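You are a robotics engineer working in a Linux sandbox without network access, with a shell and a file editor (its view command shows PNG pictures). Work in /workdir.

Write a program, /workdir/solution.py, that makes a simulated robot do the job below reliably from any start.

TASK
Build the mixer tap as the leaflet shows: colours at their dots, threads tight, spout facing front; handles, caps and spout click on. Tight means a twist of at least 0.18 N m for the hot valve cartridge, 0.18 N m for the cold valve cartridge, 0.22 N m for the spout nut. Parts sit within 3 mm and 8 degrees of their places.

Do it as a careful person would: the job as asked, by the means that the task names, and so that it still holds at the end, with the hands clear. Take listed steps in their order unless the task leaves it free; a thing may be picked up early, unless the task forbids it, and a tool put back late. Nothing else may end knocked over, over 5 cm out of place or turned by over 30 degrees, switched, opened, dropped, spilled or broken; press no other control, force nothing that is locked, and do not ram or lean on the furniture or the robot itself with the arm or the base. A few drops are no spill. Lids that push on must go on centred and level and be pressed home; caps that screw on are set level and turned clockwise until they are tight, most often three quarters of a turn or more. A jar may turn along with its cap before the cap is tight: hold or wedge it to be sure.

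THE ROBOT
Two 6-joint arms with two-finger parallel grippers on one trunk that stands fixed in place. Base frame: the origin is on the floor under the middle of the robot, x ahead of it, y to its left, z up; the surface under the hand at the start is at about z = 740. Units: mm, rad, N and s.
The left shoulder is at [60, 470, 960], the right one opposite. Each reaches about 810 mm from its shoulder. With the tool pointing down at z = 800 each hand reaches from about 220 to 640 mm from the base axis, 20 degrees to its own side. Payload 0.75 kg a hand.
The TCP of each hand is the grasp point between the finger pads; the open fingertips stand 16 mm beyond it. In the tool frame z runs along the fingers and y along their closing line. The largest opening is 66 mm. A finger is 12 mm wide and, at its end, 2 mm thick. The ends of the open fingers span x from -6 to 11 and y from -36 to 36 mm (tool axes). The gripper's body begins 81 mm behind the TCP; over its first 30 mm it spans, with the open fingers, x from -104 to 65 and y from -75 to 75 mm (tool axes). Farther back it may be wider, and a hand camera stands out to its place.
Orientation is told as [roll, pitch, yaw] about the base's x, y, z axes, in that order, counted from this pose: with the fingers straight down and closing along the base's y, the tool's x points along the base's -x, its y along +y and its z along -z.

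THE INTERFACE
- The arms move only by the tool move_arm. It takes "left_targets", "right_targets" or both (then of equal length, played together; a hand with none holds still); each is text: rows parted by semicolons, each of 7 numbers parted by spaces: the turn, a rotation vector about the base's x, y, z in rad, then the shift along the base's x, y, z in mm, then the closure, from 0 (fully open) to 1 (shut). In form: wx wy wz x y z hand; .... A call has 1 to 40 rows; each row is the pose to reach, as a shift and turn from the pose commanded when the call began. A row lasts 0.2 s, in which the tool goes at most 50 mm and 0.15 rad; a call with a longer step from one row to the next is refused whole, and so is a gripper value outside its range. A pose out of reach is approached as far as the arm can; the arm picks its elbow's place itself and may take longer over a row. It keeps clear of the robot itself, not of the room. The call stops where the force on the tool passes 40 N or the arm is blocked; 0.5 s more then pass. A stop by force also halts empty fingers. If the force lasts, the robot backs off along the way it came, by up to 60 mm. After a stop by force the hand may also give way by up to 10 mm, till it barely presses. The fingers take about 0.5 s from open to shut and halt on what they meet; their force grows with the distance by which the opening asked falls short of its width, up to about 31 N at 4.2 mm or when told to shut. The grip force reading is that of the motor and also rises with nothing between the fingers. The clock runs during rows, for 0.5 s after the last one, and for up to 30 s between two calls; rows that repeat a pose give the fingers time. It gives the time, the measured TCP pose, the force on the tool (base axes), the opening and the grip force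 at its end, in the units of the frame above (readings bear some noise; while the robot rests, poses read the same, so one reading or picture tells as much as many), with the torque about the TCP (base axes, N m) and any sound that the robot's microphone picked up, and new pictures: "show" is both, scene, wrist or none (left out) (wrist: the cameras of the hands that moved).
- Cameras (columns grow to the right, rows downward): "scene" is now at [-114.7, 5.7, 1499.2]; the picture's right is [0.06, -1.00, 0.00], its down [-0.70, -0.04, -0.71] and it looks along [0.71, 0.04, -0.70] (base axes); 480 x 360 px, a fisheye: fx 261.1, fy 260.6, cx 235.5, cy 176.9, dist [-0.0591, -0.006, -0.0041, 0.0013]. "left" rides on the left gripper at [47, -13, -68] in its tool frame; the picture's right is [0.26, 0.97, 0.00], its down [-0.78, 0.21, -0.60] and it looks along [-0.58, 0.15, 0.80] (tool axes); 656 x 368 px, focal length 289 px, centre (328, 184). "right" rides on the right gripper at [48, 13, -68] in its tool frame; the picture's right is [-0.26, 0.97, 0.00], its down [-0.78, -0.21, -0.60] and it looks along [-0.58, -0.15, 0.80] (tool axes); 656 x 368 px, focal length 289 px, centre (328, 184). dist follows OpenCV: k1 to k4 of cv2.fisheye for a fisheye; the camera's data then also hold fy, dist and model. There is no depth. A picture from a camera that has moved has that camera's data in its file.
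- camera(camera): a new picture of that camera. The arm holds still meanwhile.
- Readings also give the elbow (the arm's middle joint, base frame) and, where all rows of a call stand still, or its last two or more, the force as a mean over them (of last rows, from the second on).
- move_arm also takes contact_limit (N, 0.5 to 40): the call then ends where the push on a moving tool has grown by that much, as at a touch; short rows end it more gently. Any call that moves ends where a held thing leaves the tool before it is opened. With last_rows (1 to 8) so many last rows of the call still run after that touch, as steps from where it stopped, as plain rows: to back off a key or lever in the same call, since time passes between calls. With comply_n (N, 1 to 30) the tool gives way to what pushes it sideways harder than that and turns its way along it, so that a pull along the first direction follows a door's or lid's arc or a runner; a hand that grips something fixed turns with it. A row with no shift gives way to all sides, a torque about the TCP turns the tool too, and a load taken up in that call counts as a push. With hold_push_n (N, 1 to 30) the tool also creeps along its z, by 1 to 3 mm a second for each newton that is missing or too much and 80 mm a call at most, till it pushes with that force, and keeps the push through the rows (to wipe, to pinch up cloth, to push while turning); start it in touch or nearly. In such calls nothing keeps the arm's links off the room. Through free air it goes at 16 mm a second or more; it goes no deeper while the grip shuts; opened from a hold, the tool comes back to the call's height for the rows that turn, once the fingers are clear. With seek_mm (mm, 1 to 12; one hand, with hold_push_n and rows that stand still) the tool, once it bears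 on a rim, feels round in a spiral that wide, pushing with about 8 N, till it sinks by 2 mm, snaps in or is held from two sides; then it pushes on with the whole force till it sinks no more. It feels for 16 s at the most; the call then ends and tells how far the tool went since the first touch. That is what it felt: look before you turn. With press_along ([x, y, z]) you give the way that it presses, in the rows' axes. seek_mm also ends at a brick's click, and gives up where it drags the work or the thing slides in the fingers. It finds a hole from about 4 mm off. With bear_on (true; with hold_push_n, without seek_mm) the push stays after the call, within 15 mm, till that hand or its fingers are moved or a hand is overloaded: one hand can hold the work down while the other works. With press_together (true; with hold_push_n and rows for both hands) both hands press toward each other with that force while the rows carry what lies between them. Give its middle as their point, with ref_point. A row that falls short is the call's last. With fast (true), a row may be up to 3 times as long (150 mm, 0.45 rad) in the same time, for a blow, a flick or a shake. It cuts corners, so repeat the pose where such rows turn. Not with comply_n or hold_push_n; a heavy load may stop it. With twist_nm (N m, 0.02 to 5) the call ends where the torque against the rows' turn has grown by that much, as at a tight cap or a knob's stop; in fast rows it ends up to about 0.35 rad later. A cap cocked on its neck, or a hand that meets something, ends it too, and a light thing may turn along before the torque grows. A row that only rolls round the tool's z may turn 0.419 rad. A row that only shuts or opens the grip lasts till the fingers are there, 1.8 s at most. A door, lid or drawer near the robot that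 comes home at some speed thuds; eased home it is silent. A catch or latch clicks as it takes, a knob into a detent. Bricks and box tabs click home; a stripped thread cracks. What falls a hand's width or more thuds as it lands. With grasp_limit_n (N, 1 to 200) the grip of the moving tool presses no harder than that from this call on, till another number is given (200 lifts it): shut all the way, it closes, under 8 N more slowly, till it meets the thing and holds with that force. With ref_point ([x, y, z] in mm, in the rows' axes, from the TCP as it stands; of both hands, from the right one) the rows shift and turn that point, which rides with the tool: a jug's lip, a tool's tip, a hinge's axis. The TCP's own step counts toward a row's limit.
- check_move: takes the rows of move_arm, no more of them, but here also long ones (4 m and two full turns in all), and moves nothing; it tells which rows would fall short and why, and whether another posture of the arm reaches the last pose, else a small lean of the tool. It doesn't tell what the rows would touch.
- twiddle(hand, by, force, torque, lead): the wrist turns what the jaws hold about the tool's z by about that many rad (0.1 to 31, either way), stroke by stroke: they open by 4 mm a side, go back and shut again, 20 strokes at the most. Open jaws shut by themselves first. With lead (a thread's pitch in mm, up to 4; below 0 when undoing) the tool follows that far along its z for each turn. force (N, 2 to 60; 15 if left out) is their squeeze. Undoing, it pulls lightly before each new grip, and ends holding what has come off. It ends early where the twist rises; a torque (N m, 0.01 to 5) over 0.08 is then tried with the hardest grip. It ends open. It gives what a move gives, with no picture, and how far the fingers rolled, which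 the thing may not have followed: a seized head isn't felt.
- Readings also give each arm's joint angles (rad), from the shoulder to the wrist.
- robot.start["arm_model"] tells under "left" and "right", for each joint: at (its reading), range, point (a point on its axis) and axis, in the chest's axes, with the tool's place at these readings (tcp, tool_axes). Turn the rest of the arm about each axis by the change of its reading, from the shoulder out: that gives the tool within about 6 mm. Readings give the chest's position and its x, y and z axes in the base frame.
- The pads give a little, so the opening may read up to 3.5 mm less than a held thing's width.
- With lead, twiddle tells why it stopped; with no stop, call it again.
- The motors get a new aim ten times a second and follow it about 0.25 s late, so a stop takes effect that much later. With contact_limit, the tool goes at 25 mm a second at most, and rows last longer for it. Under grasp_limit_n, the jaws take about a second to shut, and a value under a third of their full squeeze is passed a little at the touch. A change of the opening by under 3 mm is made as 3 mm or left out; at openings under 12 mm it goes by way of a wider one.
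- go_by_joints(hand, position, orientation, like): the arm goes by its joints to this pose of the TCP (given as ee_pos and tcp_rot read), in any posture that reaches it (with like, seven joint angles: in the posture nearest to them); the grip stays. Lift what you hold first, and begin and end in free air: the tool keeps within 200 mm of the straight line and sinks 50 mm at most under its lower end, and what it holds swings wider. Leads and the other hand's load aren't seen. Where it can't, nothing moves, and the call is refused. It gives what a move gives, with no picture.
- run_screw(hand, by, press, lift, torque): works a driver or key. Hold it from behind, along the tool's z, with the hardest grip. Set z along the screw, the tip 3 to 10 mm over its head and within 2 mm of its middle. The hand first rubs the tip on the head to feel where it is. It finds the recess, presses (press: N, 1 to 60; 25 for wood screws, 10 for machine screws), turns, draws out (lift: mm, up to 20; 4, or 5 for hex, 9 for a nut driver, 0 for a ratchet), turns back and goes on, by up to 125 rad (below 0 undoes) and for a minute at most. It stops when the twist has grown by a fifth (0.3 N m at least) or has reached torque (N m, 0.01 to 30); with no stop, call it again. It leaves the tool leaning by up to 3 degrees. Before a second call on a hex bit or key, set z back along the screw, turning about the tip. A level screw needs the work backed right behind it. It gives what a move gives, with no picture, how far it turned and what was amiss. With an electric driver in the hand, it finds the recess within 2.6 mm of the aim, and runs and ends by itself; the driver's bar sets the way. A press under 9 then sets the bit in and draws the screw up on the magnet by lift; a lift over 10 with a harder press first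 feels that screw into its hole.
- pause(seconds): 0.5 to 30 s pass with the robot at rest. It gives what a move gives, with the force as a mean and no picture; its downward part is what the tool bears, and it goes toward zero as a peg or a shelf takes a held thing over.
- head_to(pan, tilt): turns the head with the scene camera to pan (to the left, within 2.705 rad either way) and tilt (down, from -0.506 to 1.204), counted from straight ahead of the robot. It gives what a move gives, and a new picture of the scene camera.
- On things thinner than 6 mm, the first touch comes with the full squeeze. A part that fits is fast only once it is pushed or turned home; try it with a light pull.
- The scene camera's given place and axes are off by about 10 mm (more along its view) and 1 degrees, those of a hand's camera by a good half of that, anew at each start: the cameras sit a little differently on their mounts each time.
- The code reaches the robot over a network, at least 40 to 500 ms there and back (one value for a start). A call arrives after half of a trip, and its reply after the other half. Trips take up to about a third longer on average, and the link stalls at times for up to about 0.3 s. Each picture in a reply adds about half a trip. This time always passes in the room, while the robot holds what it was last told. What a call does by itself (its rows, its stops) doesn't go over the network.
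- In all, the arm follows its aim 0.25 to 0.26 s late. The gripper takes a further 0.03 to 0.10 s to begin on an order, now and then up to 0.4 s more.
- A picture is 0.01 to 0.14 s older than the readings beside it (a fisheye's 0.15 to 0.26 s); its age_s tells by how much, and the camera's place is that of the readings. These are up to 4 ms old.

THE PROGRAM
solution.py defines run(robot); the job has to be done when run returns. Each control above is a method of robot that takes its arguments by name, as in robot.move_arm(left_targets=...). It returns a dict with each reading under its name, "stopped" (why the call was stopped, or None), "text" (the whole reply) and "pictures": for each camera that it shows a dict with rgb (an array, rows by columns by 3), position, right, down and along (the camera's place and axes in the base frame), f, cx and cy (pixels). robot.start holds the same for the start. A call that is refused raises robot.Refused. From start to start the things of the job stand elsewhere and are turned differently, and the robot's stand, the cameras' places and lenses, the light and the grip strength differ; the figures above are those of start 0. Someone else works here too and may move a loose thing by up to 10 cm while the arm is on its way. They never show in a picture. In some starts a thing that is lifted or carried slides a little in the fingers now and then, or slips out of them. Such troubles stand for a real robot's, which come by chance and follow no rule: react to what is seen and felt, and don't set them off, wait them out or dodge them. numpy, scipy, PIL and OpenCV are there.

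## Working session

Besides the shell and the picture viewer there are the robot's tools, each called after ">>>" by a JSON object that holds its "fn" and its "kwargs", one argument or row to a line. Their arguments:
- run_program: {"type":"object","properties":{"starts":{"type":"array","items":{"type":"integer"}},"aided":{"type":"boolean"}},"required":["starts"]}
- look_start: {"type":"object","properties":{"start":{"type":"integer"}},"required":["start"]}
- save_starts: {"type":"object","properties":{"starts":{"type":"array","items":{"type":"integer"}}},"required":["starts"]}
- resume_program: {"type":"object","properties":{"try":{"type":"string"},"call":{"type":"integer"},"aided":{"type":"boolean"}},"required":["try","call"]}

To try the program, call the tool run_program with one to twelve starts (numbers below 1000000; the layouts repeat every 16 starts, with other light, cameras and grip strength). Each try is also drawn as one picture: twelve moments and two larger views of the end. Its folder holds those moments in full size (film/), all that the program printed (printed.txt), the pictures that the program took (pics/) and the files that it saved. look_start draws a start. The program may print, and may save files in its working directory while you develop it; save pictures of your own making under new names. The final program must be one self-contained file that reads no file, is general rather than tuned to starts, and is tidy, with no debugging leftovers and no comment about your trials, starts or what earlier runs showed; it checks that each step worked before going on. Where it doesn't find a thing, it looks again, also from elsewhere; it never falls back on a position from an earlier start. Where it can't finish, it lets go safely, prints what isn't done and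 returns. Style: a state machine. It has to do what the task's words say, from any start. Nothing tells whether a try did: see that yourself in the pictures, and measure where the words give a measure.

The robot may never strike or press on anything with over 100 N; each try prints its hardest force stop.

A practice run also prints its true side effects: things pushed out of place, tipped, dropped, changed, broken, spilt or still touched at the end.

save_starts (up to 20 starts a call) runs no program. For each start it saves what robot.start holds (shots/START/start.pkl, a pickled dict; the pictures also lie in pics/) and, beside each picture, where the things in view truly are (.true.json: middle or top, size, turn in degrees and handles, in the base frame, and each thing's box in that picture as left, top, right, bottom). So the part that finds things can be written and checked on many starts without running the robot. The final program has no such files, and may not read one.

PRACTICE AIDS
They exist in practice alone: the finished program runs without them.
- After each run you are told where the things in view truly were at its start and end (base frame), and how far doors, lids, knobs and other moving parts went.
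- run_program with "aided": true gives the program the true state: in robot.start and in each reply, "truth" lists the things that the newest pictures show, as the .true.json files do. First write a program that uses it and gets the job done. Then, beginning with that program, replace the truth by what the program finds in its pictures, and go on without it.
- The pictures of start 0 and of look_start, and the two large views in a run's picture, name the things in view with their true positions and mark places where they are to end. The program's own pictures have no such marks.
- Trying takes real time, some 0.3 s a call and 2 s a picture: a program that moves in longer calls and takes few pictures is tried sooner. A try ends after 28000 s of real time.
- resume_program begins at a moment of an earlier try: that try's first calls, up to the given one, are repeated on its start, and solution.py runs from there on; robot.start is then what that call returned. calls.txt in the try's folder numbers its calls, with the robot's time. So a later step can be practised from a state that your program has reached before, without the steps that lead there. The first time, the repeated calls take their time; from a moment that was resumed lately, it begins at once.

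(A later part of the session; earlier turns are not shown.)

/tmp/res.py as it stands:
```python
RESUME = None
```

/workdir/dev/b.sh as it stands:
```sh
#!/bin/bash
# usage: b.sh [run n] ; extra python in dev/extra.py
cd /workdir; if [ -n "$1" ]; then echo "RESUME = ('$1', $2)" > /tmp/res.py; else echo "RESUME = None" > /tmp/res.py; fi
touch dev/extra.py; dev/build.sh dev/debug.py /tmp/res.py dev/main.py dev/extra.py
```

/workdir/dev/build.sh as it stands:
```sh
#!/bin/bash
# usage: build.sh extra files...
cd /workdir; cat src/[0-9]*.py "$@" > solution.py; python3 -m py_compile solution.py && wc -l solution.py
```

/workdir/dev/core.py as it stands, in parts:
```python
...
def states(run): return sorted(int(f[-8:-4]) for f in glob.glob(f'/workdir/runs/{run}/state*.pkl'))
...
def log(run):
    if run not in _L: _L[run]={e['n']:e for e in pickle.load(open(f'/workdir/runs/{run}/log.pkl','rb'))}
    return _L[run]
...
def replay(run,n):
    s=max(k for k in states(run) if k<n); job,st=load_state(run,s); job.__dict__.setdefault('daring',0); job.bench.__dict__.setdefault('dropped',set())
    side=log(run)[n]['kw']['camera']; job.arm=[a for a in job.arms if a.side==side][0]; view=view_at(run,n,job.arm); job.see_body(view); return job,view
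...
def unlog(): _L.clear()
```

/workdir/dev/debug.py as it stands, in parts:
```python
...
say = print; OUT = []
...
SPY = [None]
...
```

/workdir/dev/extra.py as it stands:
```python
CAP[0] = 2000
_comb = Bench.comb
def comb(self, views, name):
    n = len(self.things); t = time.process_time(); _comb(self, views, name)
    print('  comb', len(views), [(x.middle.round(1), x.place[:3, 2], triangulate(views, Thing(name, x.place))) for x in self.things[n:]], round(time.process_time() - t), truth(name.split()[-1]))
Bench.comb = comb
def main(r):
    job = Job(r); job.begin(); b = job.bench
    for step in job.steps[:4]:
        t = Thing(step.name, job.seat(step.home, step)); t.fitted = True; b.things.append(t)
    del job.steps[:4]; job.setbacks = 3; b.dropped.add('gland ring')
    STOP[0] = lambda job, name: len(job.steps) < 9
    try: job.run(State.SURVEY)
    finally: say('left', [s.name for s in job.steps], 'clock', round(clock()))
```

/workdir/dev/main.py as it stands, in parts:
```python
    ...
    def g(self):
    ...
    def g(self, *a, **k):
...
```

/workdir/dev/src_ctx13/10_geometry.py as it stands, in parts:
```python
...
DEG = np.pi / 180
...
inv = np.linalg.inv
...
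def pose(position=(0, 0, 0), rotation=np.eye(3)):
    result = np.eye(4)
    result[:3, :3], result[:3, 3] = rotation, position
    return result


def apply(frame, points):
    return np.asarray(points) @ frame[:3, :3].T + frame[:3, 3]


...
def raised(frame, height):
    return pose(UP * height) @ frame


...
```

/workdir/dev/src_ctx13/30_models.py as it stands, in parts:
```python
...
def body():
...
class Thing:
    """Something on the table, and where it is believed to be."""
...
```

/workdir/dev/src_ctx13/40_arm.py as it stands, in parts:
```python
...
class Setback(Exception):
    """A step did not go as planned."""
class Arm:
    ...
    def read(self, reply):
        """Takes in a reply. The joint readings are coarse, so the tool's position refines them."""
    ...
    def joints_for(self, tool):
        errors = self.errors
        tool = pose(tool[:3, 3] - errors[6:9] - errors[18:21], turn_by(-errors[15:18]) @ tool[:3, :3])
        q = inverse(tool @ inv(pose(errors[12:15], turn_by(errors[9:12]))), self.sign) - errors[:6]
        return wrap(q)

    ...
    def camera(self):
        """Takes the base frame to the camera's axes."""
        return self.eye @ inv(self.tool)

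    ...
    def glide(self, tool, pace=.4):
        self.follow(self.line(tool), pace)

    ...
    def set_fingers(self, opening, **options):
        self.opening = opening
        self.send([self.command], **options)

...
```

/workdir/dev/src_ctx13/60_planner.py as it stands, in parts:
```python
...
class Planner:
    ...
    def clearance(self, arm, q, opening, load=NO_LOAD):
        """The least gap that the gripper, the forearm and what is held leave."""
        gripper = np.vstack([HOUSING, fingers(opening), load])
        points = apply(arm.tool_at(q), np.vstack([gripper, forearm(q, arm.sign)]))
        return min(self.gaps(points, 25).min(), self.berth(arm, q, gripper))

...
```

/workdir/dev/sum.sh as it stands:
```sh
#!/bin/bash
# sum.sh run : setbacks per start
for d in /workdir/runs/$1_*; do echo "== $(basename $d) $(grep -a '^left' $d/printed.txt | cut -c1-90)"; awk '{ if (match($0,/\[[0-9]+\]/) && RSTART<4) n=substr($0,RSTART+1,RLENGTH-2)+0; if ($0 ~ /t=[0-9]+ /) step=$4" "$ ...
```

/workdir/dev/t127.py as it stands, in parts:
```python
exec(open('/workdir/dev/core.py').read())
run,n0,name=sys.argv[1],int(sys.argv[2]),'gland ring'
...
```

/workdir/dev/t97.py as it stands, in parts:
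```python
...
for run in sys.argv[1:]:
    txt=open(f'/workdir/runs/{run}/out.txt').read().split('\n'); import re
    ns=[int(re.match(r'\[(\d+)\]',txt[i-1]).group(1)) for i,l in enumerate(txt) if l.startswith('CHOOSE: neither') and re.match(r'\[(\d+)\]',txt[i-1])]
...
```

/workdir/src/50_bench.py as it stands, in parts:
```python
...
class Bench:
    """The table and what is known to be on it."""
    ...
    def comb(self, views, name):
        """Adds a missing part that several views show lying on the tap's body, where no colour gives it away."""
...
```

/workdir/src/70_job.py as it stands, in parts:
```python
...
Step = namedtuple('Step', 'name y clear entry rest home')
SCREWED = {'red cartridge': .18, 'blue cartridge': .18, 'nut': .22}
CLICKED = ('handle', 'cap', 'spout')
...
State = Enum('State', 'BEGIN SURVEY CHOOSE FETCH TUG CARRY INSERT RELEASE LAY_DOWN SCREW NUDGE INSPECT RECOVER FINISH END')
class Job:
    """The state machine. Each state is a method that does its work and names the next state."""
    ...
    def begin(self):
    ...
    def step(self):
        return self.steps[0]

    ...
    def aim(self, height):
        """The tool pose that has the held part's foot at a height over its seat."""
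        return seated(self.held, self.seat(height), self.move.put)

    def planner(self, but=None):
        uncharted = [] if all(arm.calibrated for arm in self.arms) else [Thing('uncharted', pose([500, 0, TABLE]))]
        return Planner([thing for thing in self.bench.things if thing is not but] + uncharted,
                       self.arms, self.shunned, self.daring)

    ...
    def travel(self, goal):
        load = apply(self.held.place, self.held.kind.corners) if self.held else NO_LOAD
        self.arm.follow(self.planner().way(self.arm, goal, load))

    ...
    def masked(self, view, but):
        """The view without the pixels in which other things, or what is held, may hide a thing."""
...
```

>>> {"fn": "resume_program", "kwargs": {
  "try": "081_start162",
  "call": 506,
  "aided": true
}}

```text
start 162: the program crashed; ended at 1020 s after 0 calls; force stops 0; side effects: none; picture: runs/082_start162/film.png
truly, at the start (base frame, mm): valve seal middle [429.0, 345.0, 743.0], turned 142.0 degrees; chrome shroud middle [647.0, 362.0, 759.0], turned -46.0 degrees; valve seal middle [427.0, -137.0, 743.0], turned 47.0 degrees; chrome shroud middle [370.0, -253.0, 759.0], turned 178.0 degrees; nylon gland ring middle [520.0, -179.0, 743.0], turned -3.0 degrees; spout nut middle [698.0, -201.0, 750.0], turned -91.0 degrees; swan neck spout middle [539.0, -260.0, 835.0], turned -90.0 degrees; hot valve cartridge middle [444.0, 434.0, 753.0], turned 127.0 degrees; cold valve cartridge middle [506.0, 208.0, 753.0], turned 150.0 degrees; hot cross handle middle [333.0, 201.0, 755.0], turned -49.0 degrees; cold cross handle middle [283.0, -227.0, 755.0], turned -32.0 degrees; hot index cap middle [590.0, 57.0, 746.0], turned -103.0 degrees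; cold index cap middle [599.0, -54.0, 746.0], turned -41.0 degrees
truly, at the end (base frame, mm): valve seal middle [490.0, 126.0, 790.0], turned -123.0 degrees; chrome shroud middle [647.0, 362.0, 759.0], turned -46.0 degrees; valve seal middle [490.0, -26.0, 790.0], turned 120.0 degrees; chrome shroud middle [370.0, -253.0, 759.0], turned 178.0 degrees; spout nut middle [698.0, -201.0, 750.0], turned -91.0 degrees; swan neck spout middle [539.0, -260.0, 835.0], turned -90.0 degrees; hot valve cartridge middle [490.0, 126.0, 809.0], turned 155.0 degrees; cold valve cartridge middle [490.0, -26.0, 809.0], turned -173.0 degrees; hot cross handle middle [268.0, 198.0, 755.0], turned -49.0 degrees; cold cross handle middle [283.0, -227.0, 755.0], turned -32.0 degrees; hot index cap middle [292.0, 83.0, 746.0], turned 47.0 degrees; cold index cap middle [599.0, -54.0, 746.0], turned -41.0 degrees
real 0 cpu 1 calls 0
Traceback (most recent call last):
  File "solution.py", line 2002, in run
    try: main(r)
         ~~~~^^^
  File "solution.py", line 2066, in main
    job = Job(r); job.begin(); b = job.bench
  File "solution.py", line 1447, in __init__
    self.arms = [Arm(robot, 'left'), Arm(robot, 'right')]
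                 ~~~^^^^^^^^^^^^^^^
  File "solution.py", line 682, in __init__
    picture = robot.start['pictures'][side]
              ~~~~~~~~~~~~~~~~~~~~~~~^^^^^^
KeyError: 'left'
```

```bash
cd /workdir; d=$(ls -d runs/082*); echo $d; grep -av "fit \|~~ *$" $d/out.txt | cut -c1-220 | tail -70
```

```text
runs/082_start162grep: runs/082_start162/out.txt: No such file or directory
```

```bash
cd /workdir; python3 - <<'E'
p='dev/extra.py'; s=open(p).read()
s=s.replace("    job = Job(r); job.begin()","    r.start['pictures'] = {side: r.camera(camera=side)['pictures'][side] for side in ('left', 'right')}\n    job = Job(r); job.begin()")
open(p,'w').write(s)
E
dev/b.sh
```

```text
2073 solution.py
```

>>> {"fn": "resume_program", "kwargs": {
  "try": "081_start162",
  "call": 506,
  "aided": true
}}

```text
start 162: the program ran to its end; ended at 1399 s after 147 calls; force stops 0; side effects: none; picture: runs/083_start162/film.png
truly, at the start (base frame, mm): valve seal middle [429.0, 345.0, 743.0], turned 142.0 degrees; chrome shroud middle [647.0, 362.0, 759.0], turned -46.0 degrees; valve seal middle [427.0, -137.0, 743.0], turned 47.0 degrees; chrome shroud middle [370.0, -253.0, 759.0], turned 178.0 degrees; nylon gland ring middle [520.0, -179.0, 743.0], turned -3.0 degrees; spout nut middle [698.0, -201.0, 750.0], turned -91.0 degrees; swan neck spout middle [539.0, -260.0, 835.0], turned -90.0 degrees; hot valve cartridge middle [444.0, 434.0, 753.0], turned 127.0 degrees; cold valve cartridge middle [506.0, 208.0, 753.0], turned 150.0 degrees; hot cross handle middle [333.0, 201.0, 755.0], turned -49.0 degrees; cold cross handle middle [283.0, -227.0, 755.0], turned -32.0 degrees; hot index cap middle [590.0, 57.0, 746.0], turned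 -103.0 degrees; cold index cap middle [599.0, -54.0, 746.0], turned -41.0 degrees
truly, at the end (base frame, mm): chrome shroud middle [647.0, 362.0, 759.0], turned -46.0 degrees; valve seal middle [490.0, -26.0, 790.0], turned 120.0 degrees; chrome shroud middle [370.0, -253.0, 759.0], turned 178.0 degrees; nylon gland ring middle [490.0, 50.0, 801.0], turned -4.0 degrees; spout nut middle [698.0, -201.0, 750.0], turned -91.0 degrees; swan neck spout middle [539.0, -260.0, 835.0], turned -90.0 degrees; hot valve cartridge middle [490.0, 126.0, 809.0], turned 155.0 degrees; cold valve cartridge middle [490.0, -26.0, 809.0], turned -173.0 degrees; hot cross handle middle [268.0, 198.0, 755.0], turned -49.0 degrees; cold cross handle middle [283.0, -227.0, 755.0], turned -32.0 degrees; cold index cap middle [599.0, -54.0, 746.0], turned -41.0 degrees
left ['nut', 'shroud', 'shroud', 'red handle', 'blue handle', 'red cap', 'blue cap', 'spout'] clock 1399
real 319 cpu 70 calls 147
```

```bash
cd /workdir; d=$(ls -d runs/083*); echo $d; grep -av "fit \|~~ *$\|found \[\]" $d/out.txt | cut -c1-200 | tail -60
```

```text
runs/083_start162
[2] t=0 BEGIN seal
  [30] found [('nut', [702.0, -205.0, 753.0])] 0.1
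[30] t=1074 SURVEY gland ring
  [36] found [('red handle', [275.0, 198.0, 760.0]), ('red cap', [300.0, 83.0, 745.0])] 3.1
  [40] found [('blue cap', [608.0, -54.0, 745.0])] 2.0
  [42] found [('blue handle', [292.0, -228.0, 760.0])] 1.1
  [44] found [('shroud', [379.0, -254.0, 766.0])] 0.9
  [65] found [('shroud', [654.0, 363.0, 766.0])] 1.7
  comb 6 [(array([500.2,  78.9, 794.3]), array([0.03, 0.54, 0.84]), np.float64(0.976436786316945))] 33 [([492.0, 78.0, 794.0], 92.0, 33)]
[93] t=1264 CHOOSE gland ring
    plan left 3.7 at [500.  79. 794.] pick h87 l-23 put h-80 l10 to [300.   0. 740.] cpu 4.7
[93] t=1264 FETCH gland ring
  [98] come miss [-0.1 -0.5  0.7] a0.5
  [99] close w 32.9
[100] t=1307 LAY_DOWN gland ring
  [105] come miss [-0.6  1.4 -1.3] a0.3
  [107] sink miss [ 0.3 -0.6  0.3] a0.4
[110] t=1324 SURVEY gland ring
  [116] found [('gland ring', [300.0, -1.0, 744.0])] 1.5
[116] t=1346 CHOOSE gland ring
    plan left 2.0 at [300.  -1. 744.] pick h-110 l20 put h-40 l20 to [498.  50. 798.] cpu 0.9
[116] t=1346 FETCH gland ring
  [122] come miss [ 0.5  0.1 -0.4] a0.4
  [123] close w 32.9
[124] t=1362 CARRY gland ring
[126] t=1365 INSERT gland ring
  [129] come  foot [-0.2 -0.9 68.2] tilt 0.5
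  [132] sink  foot [-0.6  0.8 62.7] tilt 0.8
  [137] settle  foot [ 0.2 -0.2 61.4] tilt 0.8
  [139] sink  foot [ 0.5 -0.4 57.7] tilt 0.8
[139] t=1380 RELEASE gland ring
[142] t=1385 INSPECT gland ring
    measured gland ring (array([ 0.6, -0.1,  0. ]), array([ 0.4, -0.3,  0.1]))
    truth [('nylon gland ring', [490.0, 50.0, 801.0], 0, -4.0)]
Not done: the nut
Not done: the shroud
Not done: the shroud
Not done: the red handle
Not done: the blue handle
Not done: the red cap
Not done: the blue cap
Not done: the spout
```

```bash
cd /workdir; cat > dev/t128.py <<'E'
exec(open('/workdir/dev/core.py').read())
import re
_tri=triangulate; SC=[]
def triangulate(views,thing):
    s=_tri(views,thing); SC.append((s,thing)); return s
for run in sys.argv[1:]:
    txt=open(f'/workdir/runs/{run}/out.txt',errors='ignore').read(); L=log(run); S=states(run)
    M=[(int(m[1]),m[2]) for m in re.finditer(r'\[(\d+)\] t=\d+ INSPECT ([a-z ]+)\n',txt)]
    for k,name in ((1,'red cartridge'),(1,'seal'),(5,'gland ring'),(5,'blue cap'),(8,'shroud'),(10,'red handle'),(12,'red cap'),(6,'nut')):
        if k==6: k=5
        n0=M[k][0]; V=[]
        cams=[n for n in sorted(L) if n>n0 and L[n]['name']=='camera'][:2]+[n for n in sorted(L) if M[k-1][0]<n and L[n]['name']=='camera'][:2]*(k in (5,))
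        for n in cams:
            job,view=replay(run,n); V.append((job.masked(view,job.bench.body),job.arm.camera))
        V=(V*2)[:max(3,len(V))]
        SC.clear(); t=time.time(); n=len(job.bench.things); job.bench.comb(V,name); s,th=max(SC,key=lambda e:e[0])
        say(run,M[k][1],'|',name,round(s,2),apply(inv(job.bench.body.place),th.middle).round(),'ADDED'*(len(job.bench.things)>n),round(time.time()-t),flush=True)
    unlog()
E
(timeout 420 python3 dev/t128.py 079_start130 079_start134 > /tmp/o0 2>&1 & timeout 420 python3 dev/t128.py 079_start135 079_start139 > /tmp/o1 2>&1; wait); cat /tmp/o0 /tmp/o1
```

```text
079_start130 seal | red cartridge 0.47 [ -1. -28.  68.]  46
079_start130 seal | seal 0.4 [  1. -84.  53.]  8
079_start130 blue cartridge | gland ring 0.59 [39. 43. 26.]  17
079_start130 blue cartridge | blue cap 0.37 [  41. -116.   19.]  12
079_start130 nut | shroud 0.52 [-11. -40.  69.]  12
079_start130 shroud | red handle 0.34 [-37.  76.  39.]  21
079_start130 blue handle | red cap 0.38 [ 29. -88.  73.]  7
079_start130 blue cartridge | nut 0.46 [  8. -28.  55.]  20
079_start134 seal | red cartridge 0.46 [ -2. -23.  67.]  49
079_start134 seal | seal 0.4 [  1. -83.  55.]  9
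079_start134 blue cartridge | gland ring 0.35 [  9. -97.  54.]  18
079_start134 blue cartridge | blue cap 0.36 [  40. -117.   20.]  13
079_start134 nut | shroud 0.47 [-46.  85.  38.]  13
079_start134 shroud | red handle 0.42 [-43. 113.  22.]  20
079_start134 blue handle | red cap 0.39 [-39.  71.  24.]  7
079_start134 blue cartridge | nut 0.4 [ 5. -3. 53.]  18
079_start135 seal | red cartridge 0.44 [-3. -9. 58.]  48
079_start135 seal | seal 0.36 [  3. -85.  60.]  8
079_start135 blue cartridge | gland ring 0.58 [25. 85. 48.]  20
079_start135 blue cartridge | blue cap 0.48 [ 4.  3. 50.]  15
079_start135 nut | shroud 0.48 [-5. 41. 74.]  14
079_start135 shroud | red handle 0.4 [-42. 114.  21.]  21
079_start135 blue handle | red cap 0.45 [-42.  82.  12.]  7
079_start135 blue cartridge | nut 0.46 [-4. -1. 58.]  25
079_start139 seal | red cartridge 0.47 [-7. -7. 61.]  33
079_start139 seal | seal 0.53 [-5. 71. 48.]  6
079_start139 blue cartridge | gland ring 0.37 [39. 73. 26.]  16
079_start139 blue cartridge | blue cap 0.4 [  44. -126.   15.]  12
079_start139 nut | shroud 0.47 [  7. -36.  57.]  13
079_start139 shroud | red handle 0.49 [-45. 137.   8.]  20
079_start139 blue handle | red cap 0.45 [ 42. 103.  19.]  6
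079_start139 blue cartridge | nut 0.46 [-2.  4. 63.]  18
```

```bash
cd /workdir; cat > dev/extra.py <<'E'
CAP[0] = 1500
_comb = Bench.comb
def comb(self, views, name):
    n = len(self.things); t = time.process_time(); _comb(self, views, name)
    say('  comb', SPY[0].n, name, len(views), [(apply(inv(self.body.place), x.middle).round(), round(np.arccos(x.place[2, 2]) / DEG), round(triangulate(views, Thing(name, x.place)), 2)) for x in self.things[n:]])
Bench.comb = comb
RNG = [None]; PLAN = {0, 4}
_carry = Job.carry
def carry(self):
    if RNG[0] is None: RNG[0] = np.random.default_rng(int(abs(self.bench.body.place[0, 3]) * 1000))
    k = 13 - len(self.steps)
    if k not in PLAN: return _carry(self)
    PLAN.remove(k); arm = self.arm; g = RNG[0]
    shift = np.array([g.uniform(-28, 12), g.uniform(15, 40) * (g.choice([-1, 1]) if k == 4 else -1), 0])
    for s in 1, .7, .5, .3:
        tool = pose(shift * s) @ self.aim(self.step.clear + 18)
        if self.planner().clearance(arm, arm.joints_for(tool), arm.width + 14) > 8: break
    self.travel(tool)
    at = apply(arm.tool, self.held.middle) - self.bench.body.place[:3, 3]
    arm.set_fingers(self.held.kind.opening + 4); arm.glide(raised(arm.tool, 20)); arm.set_fingers(0)
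    say(f'DROP [{SPY[0].n}]', self.step.name, 'at', at.round())
    raise Setback('test drop')
Job.carry = carry
def screw(self): self.fast = True; return State.INSPECT
Job.screw = screw
STOP[0] = lambda job, name: len(job.steps) < 9
E
dev/b.sh
```

```text
2084 solution.py
```

>>> {"fn": "run_program", "kwargs": {
  "starts": [165,166,167,168,169,173,174,176],
  "aided": true
}}

```text
start 165: the program ran to its end; ended at 1489 s after 575 calls; force stops 0; side effects: none; picture: runs/084_start165/film.png
truly, at the start (base frame, mm): valve seal middle [296.0, 253.0, 743.0], turned -82.0 degrees; chrome shroud middle [367.0, 87.0, 759.0], turned -93.0 degrees; valve seal middle [289.0, 192.0, 743.0], turned -33.0 degrees; chrome shroud middle [462.0, -120.0, 759.0], turned -122.0 degrees; nylon gland ring middle [566.0, 31.0, 743.0], turned -162.0 degrees; spout nut middle [297.0, 71.0, 750.0], turned -52.0 degrees; swan neck spout middle [539.0, -210.0, 835.0], turned -90.0 degrees; hot valve cartridge middle [323.0, 330.0, 753.0], turned -32.0 degrees; cold valve cartridge middle [646.0, 146.0, 753.0], turned 145.0 degrees; hot cross handle middle [638.0, 375.0, 755.0], turned 45.0 degrees; cold cross handle middle [326.0, -154.0, 755.0], turned -151.0 degrees; cold index cap middle [624.0, 75.0, 746.0], turned 43.0 degrees
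truly, at the end (base frame, mm): chrome shroud middle [367.0, 87.0, 759.0], turned -93.0 degrees; valve seal middle [490.0, 24.0, 790.0], turned -32.0 degrees; chrome shroud middle [462.0, -120.0, 759.0], turned -122.0 degrees; nylon gland ring middle [490.0, 100.0, 801.0], turned -70.0 degrees; spout nut middle [294.0, 143.0, 750.0], turned -46.0 degrees; swan neck spout middle [539.0, -210.0, 835.0], turned -90.0 degrees; hot valve cartridge middle [490.0, 176.0, 814.0], turned 100.0 degrees; cold valve cartridge middle [490.0, 24.0, 814.0], turned -159.0 degrees; hot cross handle middle [638.0, 375.0, 755.0], turned 45.0 degrees; cold cross handle middle [326.0, -154.0, 755.0], turned -151.0 degrees; cold index cap middle [624.0, 75.0, 746.0], turned 43.0 degrees
DROP [82] seal at [-22.  45.  81.]
  comb 127 seal 6 [(array([-21.,  45.,  43.]), 30, np.float64(0.98))]
DROP [318] gland ring at [-14. -21.  81.]
  comb 364 gland ring 6 []
  comb 413 gland ring 6 []
  comb 462 gland ring 6 [(array([-11., -11.,  61.]), 47, np.float64(0.91))]
  comb 522 gland ring 6 [(array([-10., -16.,  56.]), 43, np.float64(0.95))]
left ['nut', 'shroud', 'shroud', 'red handle', 'blue handle', 'red cap', 'blue cap', 'spout'] clock 1489
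real 1220 cpu 251 calls 575

start 166: the program ran to its end; ended at 1019 s after 408 calls; force stops 0; side effects: none; picture: runs/084_start166/film.png
truly, at the start (base frame, mm): valve seal middle [573.0, 165.0, 743.0], turned -28.0 degrees; chrome shroud middle [439.0, 282.0, 759.0], turned 96.0 degrees; valve seal middle [325.0, -18.0, 743.0], turned -123.0 degrees; chrome shroud middle [482.0, -199.0, 759.0], turned 45.0 degrees; nylon gland ring middle [368.0, 86.0, 743.0], turned -171.0 degrees; spout nut middle [645.0, 105.0, 750.0], turned 173.0 degrees; swan neck spout middle [539.0, -310.0, 835.0], turned -90.0 degrees; hot valve cartridge middle [308.0, 104.0, 753.0], turned -139.0 degrees; cold valve cartridge middle [372.0, 219.0, 753.0], turned 75.0 degrees; hot cross handle middle [667.0, 306.0, 755.0], turned 137.0 degrees; cold cross handle middle [287.0, -253.0, 755.0], turned 136.0 degrees; hot index cap middle [589.0, -6.0, 746.0], turned -49.0 degrees; cold index cap middle [623.0, -420.0, 746.0], turned 91.0 degrees
truly, at the end (base frame, mm): valve seal middle [490.0, -76.0, 790.0], turned -64.0 degrees; chrome shroud middle [439.0, 282.0, 759.0], turned 96.0 degrees; chrome shroud middle [482.0, -199.0, 759.0], turned 45.0 degrees; nylon gland ring middle [490.0, 0.0, 801.0], turned -165.0 degrees; spout nut middle [645.0, 105.0, 750.0], turned 173.0 degrees; swan neck spout middle [539.0, -310.0, 835.0], turned -90.0 degrees; hot valve cartridge middle [490.0, 76.0, 814.0], turned 170.0 degrees; cold valve cartridge middle [490.0, -76.0, 814.0], turned 159.0 degrees; hot cross handle middle [667.0, 306.0, 755.0], turned 137.0 degrees; cold cross handle middle [287.0, -253.0, 755.0], turned 136.0 degrees; hot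 index cap middle [284.0, -110.0, 746.0], turned 131.0 degrees
DROP [85] seal at [11. 55. 71.]
  comb 130 seal 6 [(array([20., 50., 45.]), 1, np.float64(0.96))]
DROP [307] gland ring at [ 0. 20. 89.]
  comb 353 gland ring 6 [(array([-0., 48., 52.]), 22, np.float64(0.99))]
left ['nut', 'shroud', 'shroud', 'red handle', 'blue handle', 'red cap', 'blue cap', 'spout'] clock 1018
real 920 cpu 142 calls 408

start 167: the program ran to its end; ended at 775 s after 242 calls; force stops 0; side effects: none; picture: runs/084_start167/film.png
truly, at the start (base frame, mm): chrome shroud middle [549.0, 184.0, 759.0], turned 38.0 degrees; valve seal middle [351.0, -116.0, 743.0], turned 22.0 degrees; chrome shroud middle [511.0, -94.0, 759.0], turned 134.0 degrees; nylon gland ring middle [572.0, 37.0, 743.0], turned -131.0 degrees; spout nut middle [587.0, -137.0, 750.0], turned 96.0 degrees; swan neck spout middle [489.0, -260.0, 835.0], turned -90.0 degrees; hot valve cartridge middle [319.0, 97.0, 753.0], turned 3.0 degrees; cold valve cartridge middle [298.0, 259.0, 753.0], turned -9.0 degrees; hot cross handle middle [282.0, 388.0, 755.0], turned 84.0 degrees; cold cross handle middle [425.0, -155.0, 755.0], turned 180.0 degrees; cold index cap middle [393.0, -232.0, 746.0], turned -34.0 degrees; leaflet middle [723.0, 119.0, 873.0], turned -91.0 degrees
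truly, at the end (base frame, mm): chrome shroud middle [549.0, 184.0, 759.0], turned 38.0 degrees; valve seal middle [433.0, 20.0, 785.0], turned 7.0 degrees; chrome shroud middle [511.0, -94.0, 759.0], turned 134.0 degrees; nylon gland ring middle [572.0, 37.0, 743.0], turned -131.0 degrees; spout nut middle [587.0, -137.0, 750.0], turned 96.0 degrees; swan neck spout middle [489.0, -260.0, 835.0], turned -90.0 degrees; hot valve cartridge middle [319.0, 97.0, 753.0], turned 3.0 degrees; cold valve cartridge middle [298.0, 259.0, 753.0], turned -9.0 degrees; hot cross handle middle [282.0, 388.0, 755.0], turned 84.0 degrees; cold cross handle middle [425.0, -155.0, 755.0], turned 180.0 degrees; cold index cap middle [393.0, -232.0, 746.0], turned -34.0 degrees
DROP [61] seal at [ 5. 39. 72.]
  comb 107 seal 6 [(array([ 4., 40., 45.]), 1, np.float64(1.0))]
  comb 225 seal 6 [(array([ -7., -30.,  44.]), 21, np.float64(0.95))]
left ['seal', 'red cartridge', 'blue cartridge', 'gland ring', 'nut', 'shroud', 'shroud', 'red handle', 'blue handle', 'red cap', 'blue cap', 'spout'] clock 775
real 860 cpu 227 calls 242

start 168: the program ran to its end; ended at 1210 s after 442 calls; force stops 0; side effects: none; picture: runs/084_start168/film.png
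truly, at the start (base frame, mm): valve seal middle [584.0, 195.0, 743.0], turned -36.0 degrees; chrome shroud middle [242.0, 140.0, 759.0], turned 46.0 degrees; valve seal middle [430.0, -160.0, 743.0], turned 127.0 degrees; chrome shroud middle [298.0, -33.0, 759.0], turned -75.0 degrees; nylon gland ring middle [256.0, -98.0, 743.0], turned 71.0 degrees; spout nut middle [558.0, 4.0, 750.0], turned -60.0 degrees; swan neck spout middle [489.0, -210.0, 835.0], turned -90.0 degrees; hot valve cartridge middle [323.0, 76.0, 753.0], turned 6.0 degrees; cold valve cartridge middle [579.0, 116.0, 753.0], turned -58.0 degrees; hot cross handle middle [391.0, 322.0, 755.0], turned 90.0 degrees; cold cross handle middle [442.0, -322.0, 755.0], turned 47.0 degrees; cold index cap middle [357.0, 234.0, 746.0], turned 159.0 degrees
truly, at the end (base frame, mm): valve seal middle [426.0, 143.0, 785.0], turned 8.0 degrees; chrome shroud middle [242.0, 140.0, 759.0], turned 46.0 degrees; valve seal middle [263.0, 34.0, 743.0], turned -29.0 degrees; chrome shroud middle [298.0, -33.0, 759.0], turned -75.0 degrees; nylon gland ring middle [256.0, -98.0, 743.0], turned 71.0 degrees; spout nut middle [558.0, 4.0, 750.0], turned -60.0 degrees; swan neck spout middle [489.0, -210.0, 835.0], turned -90.0 degrees; hot valve cartridge middle [323.0, 76.0, 753.0], turned 6.0 degrees; cold valve cartridge middle [579.0, 116.0, 753.0], turned -58.0 degrees; hot cross handle middle [391.0, 322.0, 755.0], turned 90.0 degrees; cold cross handle middle [442.0, -322.0, 755.0], turned 47.0 degrees
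DROP [59] seal at [-15.  44.  72.]
  comb 102 seal 6 [(array([-14.,  43.,  45.]), 1, np.float64(0.94))]
left ['seal', 'seal', 'red cartridge', 'blue cartridge', 'gland ring', 'nut', 'shroud', 'shroud', 'red handle', 'blue handle', 'red cap', 'blue cap', 'spout'] clock 1210
real 1115 cpu 257 calls 442

start 169: the program ran to its end; ended at 856 s after 372 calls; force stops 0; side effects: none; picture: runs/084_start169/film.png
truly, at the start (base frame, mm): chrome shroud middle [626.0, -31.0, 759.0], turned -50.0 degrees; valve seal middle [635.0, 113.0, 743.0], turned 175.0 degrees; chrome shroud middle [499.0, -105.0, 759.0], turned -11.0 degrees; nylon gland ring middle [326.0, -7.0, 743.0], turned 14.0 degrees; spout nut middle [572.0, 158.0, 750.0], turned -62.0 degrees; swan neck spout middle [539.0, -210.0, 835.0], turned -90.0 degrees; hot valve cartridge middle [392.0, 56.0, 753.0], turned -130.0 degrees; cold valve cartridge middle [537.0, 473.0, 753.0], turned -122.0 degrees; hot cross handle middle [411.0, 365.0, 755.0], turned 150.0 degrees; cold cross handle middle [369.0, -135.0, 755.0], turned 55.0 degrees; hot index cap middle [333.0, 341.0, 746.0], turned -170.0 degrees
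truly, at the end (base frame, mm): chrome shroud middle [626.0, -31.0, 759.0], turned -50.0 degrees; valve seal middle [490.0, 24.0, 790.0], turned 145.0 degrees; chrome shroud middle [499.0, -105.0, 759.0], turned -11.0 degrees; nylon gland ring middle [490.0, 100.0, 801.0], turned -83.0 degrees; spout nut middle [572.0, 158.0, 750.0], turned -62.0 degrees; swan neck spout middle [539.0, -210.0, 835.0], turned -90.0 degrees; hot valve cartridge middle [490.0, 176.0, 814.0], turned 158.0 degrees; cold valve cartridge middle [490.0, 24.0, 814.0], turned 165.0 degrees; hot cross handle middle [411.0, 365.0, 755.0], turned 150.0 degrees; cold cross handle middle [369.0, -135.0, 755.0], turned 55.0 degrees
DROP [61] seal at [ 9. 37. 73.]
  comb 102 seal 6 [(array([ 9., 37., 45.]), 1, np.float64(1.0))]
DROP [268] gland ring at [-3. 22. 84.]
  comb 315 gland ring 6 [(array([-17.,  47.,  46.]), 1, np.float64(0.98))]
left ['nut', 'shroud', 'shroud', 'red handle', 'blue handle', 'red cap', 'blue cap', 'spout'] clock 856
real 774 cpu 138 calls 372

start 173: the program ran to its end; ended at 1951 s after 657 calls; force stops 0; side effects: none; picture: runs/084_start173/film.png
truly, at the start (base frame, mm): valve seal middle [505.0, -177.0, 743.0], turned -157.0 degrees; chrome shroud middle [365.0, 97.0, 759.0], turned -44.0 degrees; chrome shroud middle [474.0, -281.0, 759.0], turned 16.0 degrees; nylon gland ring middle [648.0, 129.0, 743.0], turned 132.0 degrees; spout nut middle [663.0, -112.0, 750.0], turned -142.0 degrees; swan neck spout middle [589.0, -310.0, 835.0], turned -90.0 degrees; hot valve cartridge middle [472.0, 368.0, 753.0], turned -177.0 degrees; cold valve cartridge middle [427.0, 195.0, 753.0], turned 94.0 degrees; hot cross handle middle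 [598.0, 405.0, 755.0], turned -8.0 degrees; cold cross handle middle [355.0, -95.0, 755.0], turned 118.0 degrees; hot index cap middle [517.0, 240.0, 746.0], turned -15.0 degrees; cold index cap middle [681.0, -242.0, 746.0], turned 48.0 degrees
truly, at the end (base frame, mm): valve seal middle [540.0, -76.0, 790.0], turned -95.0 degrees; chrome shroud middle [365.0, 97.0, 759.0], turned -44.0 degrees; valve seal middle [540.0, 76.0, 790.0], turned -56.0 degrees; chrome shroud middle [474.0, -281.0, 759.0], turned 16.0 degrees; nylon gland ring middle [616.0, -231.0, 743.0], turned -10.0 degrees; spout nut middle [663.0, -112.0, 750.0], turned -142.0 degrees; swan neck spout middle [589.0, -310.0, 835.0], turned -90.0 degrees; hot valve cartridge middle [540.0, 76.0, 814.0], turned 55.0 degrees; cold valve cartridge middle [540.0, -76.0, 814.0], turned 171.0 degrees; hot cross handle middle [598.0, 405.0, 755.0], turned -8.0 degrees; cold cross handle middle [355.0, -95.0, 755.0], turned 118.0 degrees; hot index cap middle [517.0, 240.0, 746.0], turned -15.0 degrees; cold index cap middle [681.0, -242.0, 746.0], turned 48.0 degrees; leaflet middle [851.0, -20.0, 873.0], turned -84.0 degrees
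DROP [62] seal at [-19.  46.  72.]
  comb 110 seal 6 [(array([-18.,  46.,  45.]), 1, np.float64(0.86))]
DROP [273] gland ring at [  9. -19.  84.]
  comb 330 gland ring 6 []
  comb 391 gland ring 6 []
  comb 451 gland ring 6 []
  comb 512 gland ring 6 []
  comb 572 gland ring 6 []
  comb 632 gland ring 6 []
REAL TIME CAP
left ['gland ring', 'nut', 'shroud', 'shroud', 'red handle', 'blue handle', 'red cap', 'blue cap', 'spout'] clock 1950
real 1508 cpu 335 calls 657

start 174: the program ran to its end; ended at 807 s after 382 calls; force stops 0; side effects: none; picture: runs/084_start174/film.png
truly, at the start (base frame, mm): valve seal middle [400.0, 0.0, 743.0], turned 89.0 degrees; chrome shroud middle [610.0, -65.0, 759.0], turned -65.0 degrees; valve seal middle [570.0, -323.0, 743.0], turned 57.0 degrees; chrome shroud middle [579.0, -237.0, 759.0], turned -39.0 degrees; nylon gland ring middle [488.0, 150.0, 743.0], turned 107.0 degrees; spout nut middle [307.0, -151.0, 750.0], turned -124.0 degrees; swan neck spout middle [539.0, -460.0, 835.0], turned -90.0 degrees; hot valve cartridge middle [294.0, 51.0, 753.0], turned 46.0 degrees; cold valve cartridge middle [586.0, 15.0, 753.0], turned 168.0 degrees; hot cross handle middle [356.0, 258.0, 755.0], turned -152.0 degrees; cold cross handle middle [283.0, -244.0, 755.0], turned -36.0 degrees; hot index cap middle [366.0, -182.0, 746.0], turned 108.0 degrees; cold index cap middle [472.0, -392.0, 746.0], turned 178.0 degrees
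truly, at the end (base frame, mm): chrome shroud middle [610.0, -65.0, 759.0], turned -65.0 degrees; chrome shroud middle [579.0, -237.0, 759.0], turned -39.0 degrees; nylon gland ring middle [491.0, -150.0, 801.0], turned -148.0 degrees; spout nut middle [307.0, -151.0, 750.0], turned -124.0 degrees; swan neck spout middle [539.0, -460.0, 835.0], turned -90.0 degrees; hot valve cartridge middle [490.0, -74.0, 814.0], turned 112.0 degrees; cold valve cartridge middle [490.0, -226.0, 814.0], turned -171.0 degrees; hot cross handle middle [356.0, 258.0, 755.0], turned -152.0 degrees; cold cross handle middle [283.0, -244.0, 755.0], turned -36.0 degrees
DROP [58] seal at [ 0. 42. 73.]
  comb 99 seal 6 [(array([ 2., 43., 45.]), 0, np.float64(1.0))]
DROP [292] gland ring at [-25. -31.  81.]
  comb 332 gland ring 6 [(array([-26., -31.,  46.]), 0, np.float64(0.98))]
left ['nut', 'shroud', 'shroud', 'red handle', 'blue handle', 'red cap', 'blue cap', 'spout'] clock 807
real 779 cpu 154 calls 382

start 176: the program ran to its end; ended at 1976 s after 695 calls; force stops 0; side effects: none; picture: runs/084_start176/film.png
truly, at the start (base frame, mm): valve seal middle [314.0, 230.0, 743.0], turned -159.0 degrees; chrome shroud middle [598.0, 248.0, 759.0], turned -87.0 degrees; valve seal middle [334.0, 144.0, 743.0], turned 151.0 degrees; chrome shroud middle [292.0, -142.0, 759.0], turned -52.0 degrees; nylon gland ring middle [474.0, 325.0, 743.0], turned 135.0 degrees; spout nut middle [617.0, -308.0, 750.0], turned -172.0 degrees; swan neck spout middle [539.0, -210.0, 835.0], turned -90.0 degrees; hot valve cartridge middle [645.0, 377.0, 753.0], turned 123.0 degrees; cold valve cartridge middle [414.0, 150.0, 757.0], turned 141.0 degrees; hot cross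 handle middle [644.0, 101.0, 755.0], turned -165.0 degrees; cold cross handle middle [334.0, -47.0, 755.0], turned 126.0 degrees; hot index cap middle [459.0, 435.0, 746.0], turned 106.0 degrees; cold index cap middle [370.0, 93.0, 746.0], turned -59.0 degrees
truly, at the end (base frame, mm): chrome shroud middle [598.0, 248.0, 759.0], turned -87.0 degrees; chrome shroud middle [292.0, -142.0, 759.0], turned -52.0 degrees; spout nut middle [617.0, -308.0, 750.0], turned -172.0 degrees; swan neck spout middle [539.0, -211.0, 835.0], turned -90.0 degrees; hot valve cartridge middle [645.0, 377.0, 753.0], turned 123.0 degrees; cold valve cartridge middle [414.0, 150.0, 757.0], turned 141.0 degrees; hot cross handle middle [644.0, 101.0, 755.0], turned -165.0 degrees; cold cross handle middle [334.0, -47.0, 755.0], turned 126.0 degrees; leaflet middle [814.0, 100.0, 873.0], turned -91.0 degrees
DROP [63] seal at [-18.  49.  78.]
  comb 134 seal 6 []
  comb 233 seal 6 []
  comb 300 seal 6 []
  comb 368 seal 6 []
  comb 434 seal 6 []
  comb 495 seal 6 []
  comb 565 seal 6 []
  comb 630 seal 6 []
  comb 695 seal 6 []
REAL TIME CAP
left ['seal', 'red cartridge', 'blue cartridge', 'gland ring', 'nut', 'shroud', 'shroud', 'red handle', 'blue handle', 'red cap', 'blue cap', 'spout'] clock 1975
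real 1523 cpu 302 calls 695
```

```bash
cd /workdir; N=12 W=110 dev/sum.sh 084
```

```text
== 084_start165 left ['nut', 'shroud', 'shroud', 'red handle', 'blue handle', 'red cap', 'blue cap', 'spou
 77 (seal ) CARRY: test drop
 313 (gland ring) CARRY: test drop
 364 (gland ring) SURVEY: the gland ring was not found
   x2
 471 (gland ring) FETCH: the left arm was stopped: stopped in row 4 (left hand): the held thing left the tool
== 084_start166 left ['nut', 'shroud', 'shroud', 'red handle', 'blue handle', 'red cap', 'blue cap', 'spou
 80 (seal ) CARRY: test drop
 302 (gland ring) CARRY: test drop
== 084_start167 left ['seal', 'red cartridge', 'blue cartridge', 'gland ring', 'nut', 'shroud', 'shroud', 
 56 (seal ) CARRY: test drop
 135 (seal ) FETCH: the seal is not where it was
 177 (seal ) CARRY: the right arm was stopped: stopped in row 15 (right hand): the held thing left the tool
 225 (seal ) CHOOSE: neither hand can get the seal to its place
   x14
== 084_start168 left ['seal', 'seal', 'red cartridge', 'blue cartridge', 'gland ring', 'nut', 'shroud', 's
 54 (seal ) CARRY: test drop
== 084_start169 left ['nut', 'shroud', 'shroud', 'red handle', 'blue handle', 'red cap', 'blue cap', 'spou
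 56 (seal ) CARRY: test drop
 218 (blue cartridge) CARRY: the left arm was stopped: stopped in row 4 (left hand): the held thing left the t
 263 (gland ring) CARRY: test drop
== 084_start173 left ['gland ring', 'nut', 'shroud', 'shroud', 'red handle', 'blue handle', 'red cap', 'bl
 57 (seal ) CARRY: test drop
 192 (red cartridge) FETCH: the red cartridge is not where it was
 267 (gland ring) CARRY: test drop
 330 (gland ring) SURVEY: the gland ring was not found
   x6
== 084_start174 left ['nut', 'shroud', 'shroud', 'red handle', 'blue handle', 'red cap', 'blue cap', 'spou
 53 (seal ) CARRY: test drop
 287 (gland ring) CARRY: test drop
== 084_start176 left ['seal', 'red cartridge', 'blue cartridge', 'gland ring', 'nut', 'shroud', 'shroud', 
 58 (seal ) CARRY: test drop
 233 (seal ) SURVEY: the seal was not found
   x8
```

```bash
cd /workdir; ls; wc -l src/*; md5sum solution.py dev/final_ctx12.py; diff -r dev/src_ctx13 src
```

```text
__pycache__
dev
list_truth.py
pics
runs
shots
solution.py
src
start0
  137 src/10_geometry.py
  282 src/20_vision.py
  230 src/30_models.py
  289 src/40_arm.py
  217 src/50_bench.py
  261 src/60_planner.py
  507 src/70_job.py
 1923 total
ac50f0c1ab725efdefa9a5820b0b1f3b  solution.py
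18e0cb61e2c3da6d3b3224f678150e0b  dev/final_ctx12.py
diff -r dev/src_ctx13/50_bench.py src/50_bench.py
41a42,52
> def triangulate(views, thing):
>     """Fits a thing to several views at once, and tells how well the best three of them bear out its outline."""
>     for reach, slack in (8, 10), (6, 10), (4, 5), (3, 3), (2, 2), (2, .3):
>         matches = [fit(view, thing.shapes(camera, True), camera, thing.middle, spread(2 * slack, slack), (reach,))
>                    for view, camera in views]
>         twist = np.linalg.solve(sum(match.information for match in matches),
>                                 sum(match.information @ match.twist for match in matches))
>         thing.place = displacement(twist, thing.middle) @ thing.place
>     return sum(sorted(match.share * min(match.count / 30, 1) for match in matches)[-3:]) / 3
> 
> 
188a200,217
> 
>     def comb(self, views, name):
>         """Adds a missing part that several views show lying on the tap's body, where no colour gives it away."""
>         kind, leads = KINDS[name], []
>         for (view, camera), x, y in product(views, (-42, -14, 14, 42), range(-126, 127, 28)):
>             spot = apply(self.body.place, [x, y, DECK_TOP if abs(x) < 28 and abs(y) < 105 else PLATE_TOP])
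>             places = resting_poses(kind, spot, kind.tilts[:1]) + resting_poses(kind, spot, [40])[::3]
>             for thing in [Thing(name, place) for place in places if view.shows(apply(camera, spot))]:
>                 for guess in guesses(view, thing.shapes(camera), camera, thing.middle, 22, (0,))[:1]:
>                     match = fit(view, thing.shapes(camera, True), camera, thing.middle, spread(20, 10), twist=guess)
>                     leads.append((match.share * match.count, displacement(match.twist, thing.middle) @ thing.place))
>         best, found = .75, []
>         for _, place in sorted(leads, key=lambda lead: -lead[0])[:40]:
>             thing = Thing(name, place)
>             score = triangulate(views, thing)
>             if score > best and self.body.distance(thing.middle[None]) > 1:
>                 best, found = score, [thing]
>         self.things += found
diff -r dev/src_ctx13/70_job.py src/70_job.py
72a73,74
>         if self.step.name in bench.dropped & set(bench.missing()) - {'spout'}:
>             self.search_body()
416a419,427
> 
>     def search_body(self):
>         """Looks for the step's part on the tap's body itself."""
>         body, views = self.bench.body, []
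>         for y, swing in product((PORT, 0, -PORT), np.array([30, -30]) + wrap(23 * self.setbacks, 40)):
>             view = self.visit(self.arms, apply(body.place, [0, y, DECK_TOP]), 190, swing * DEG)
>             if self.see_body(view):
>                 views.append((self.masked(view, body), self.arm.camera))
>         self.bench.comb(views, self.step.name)
```

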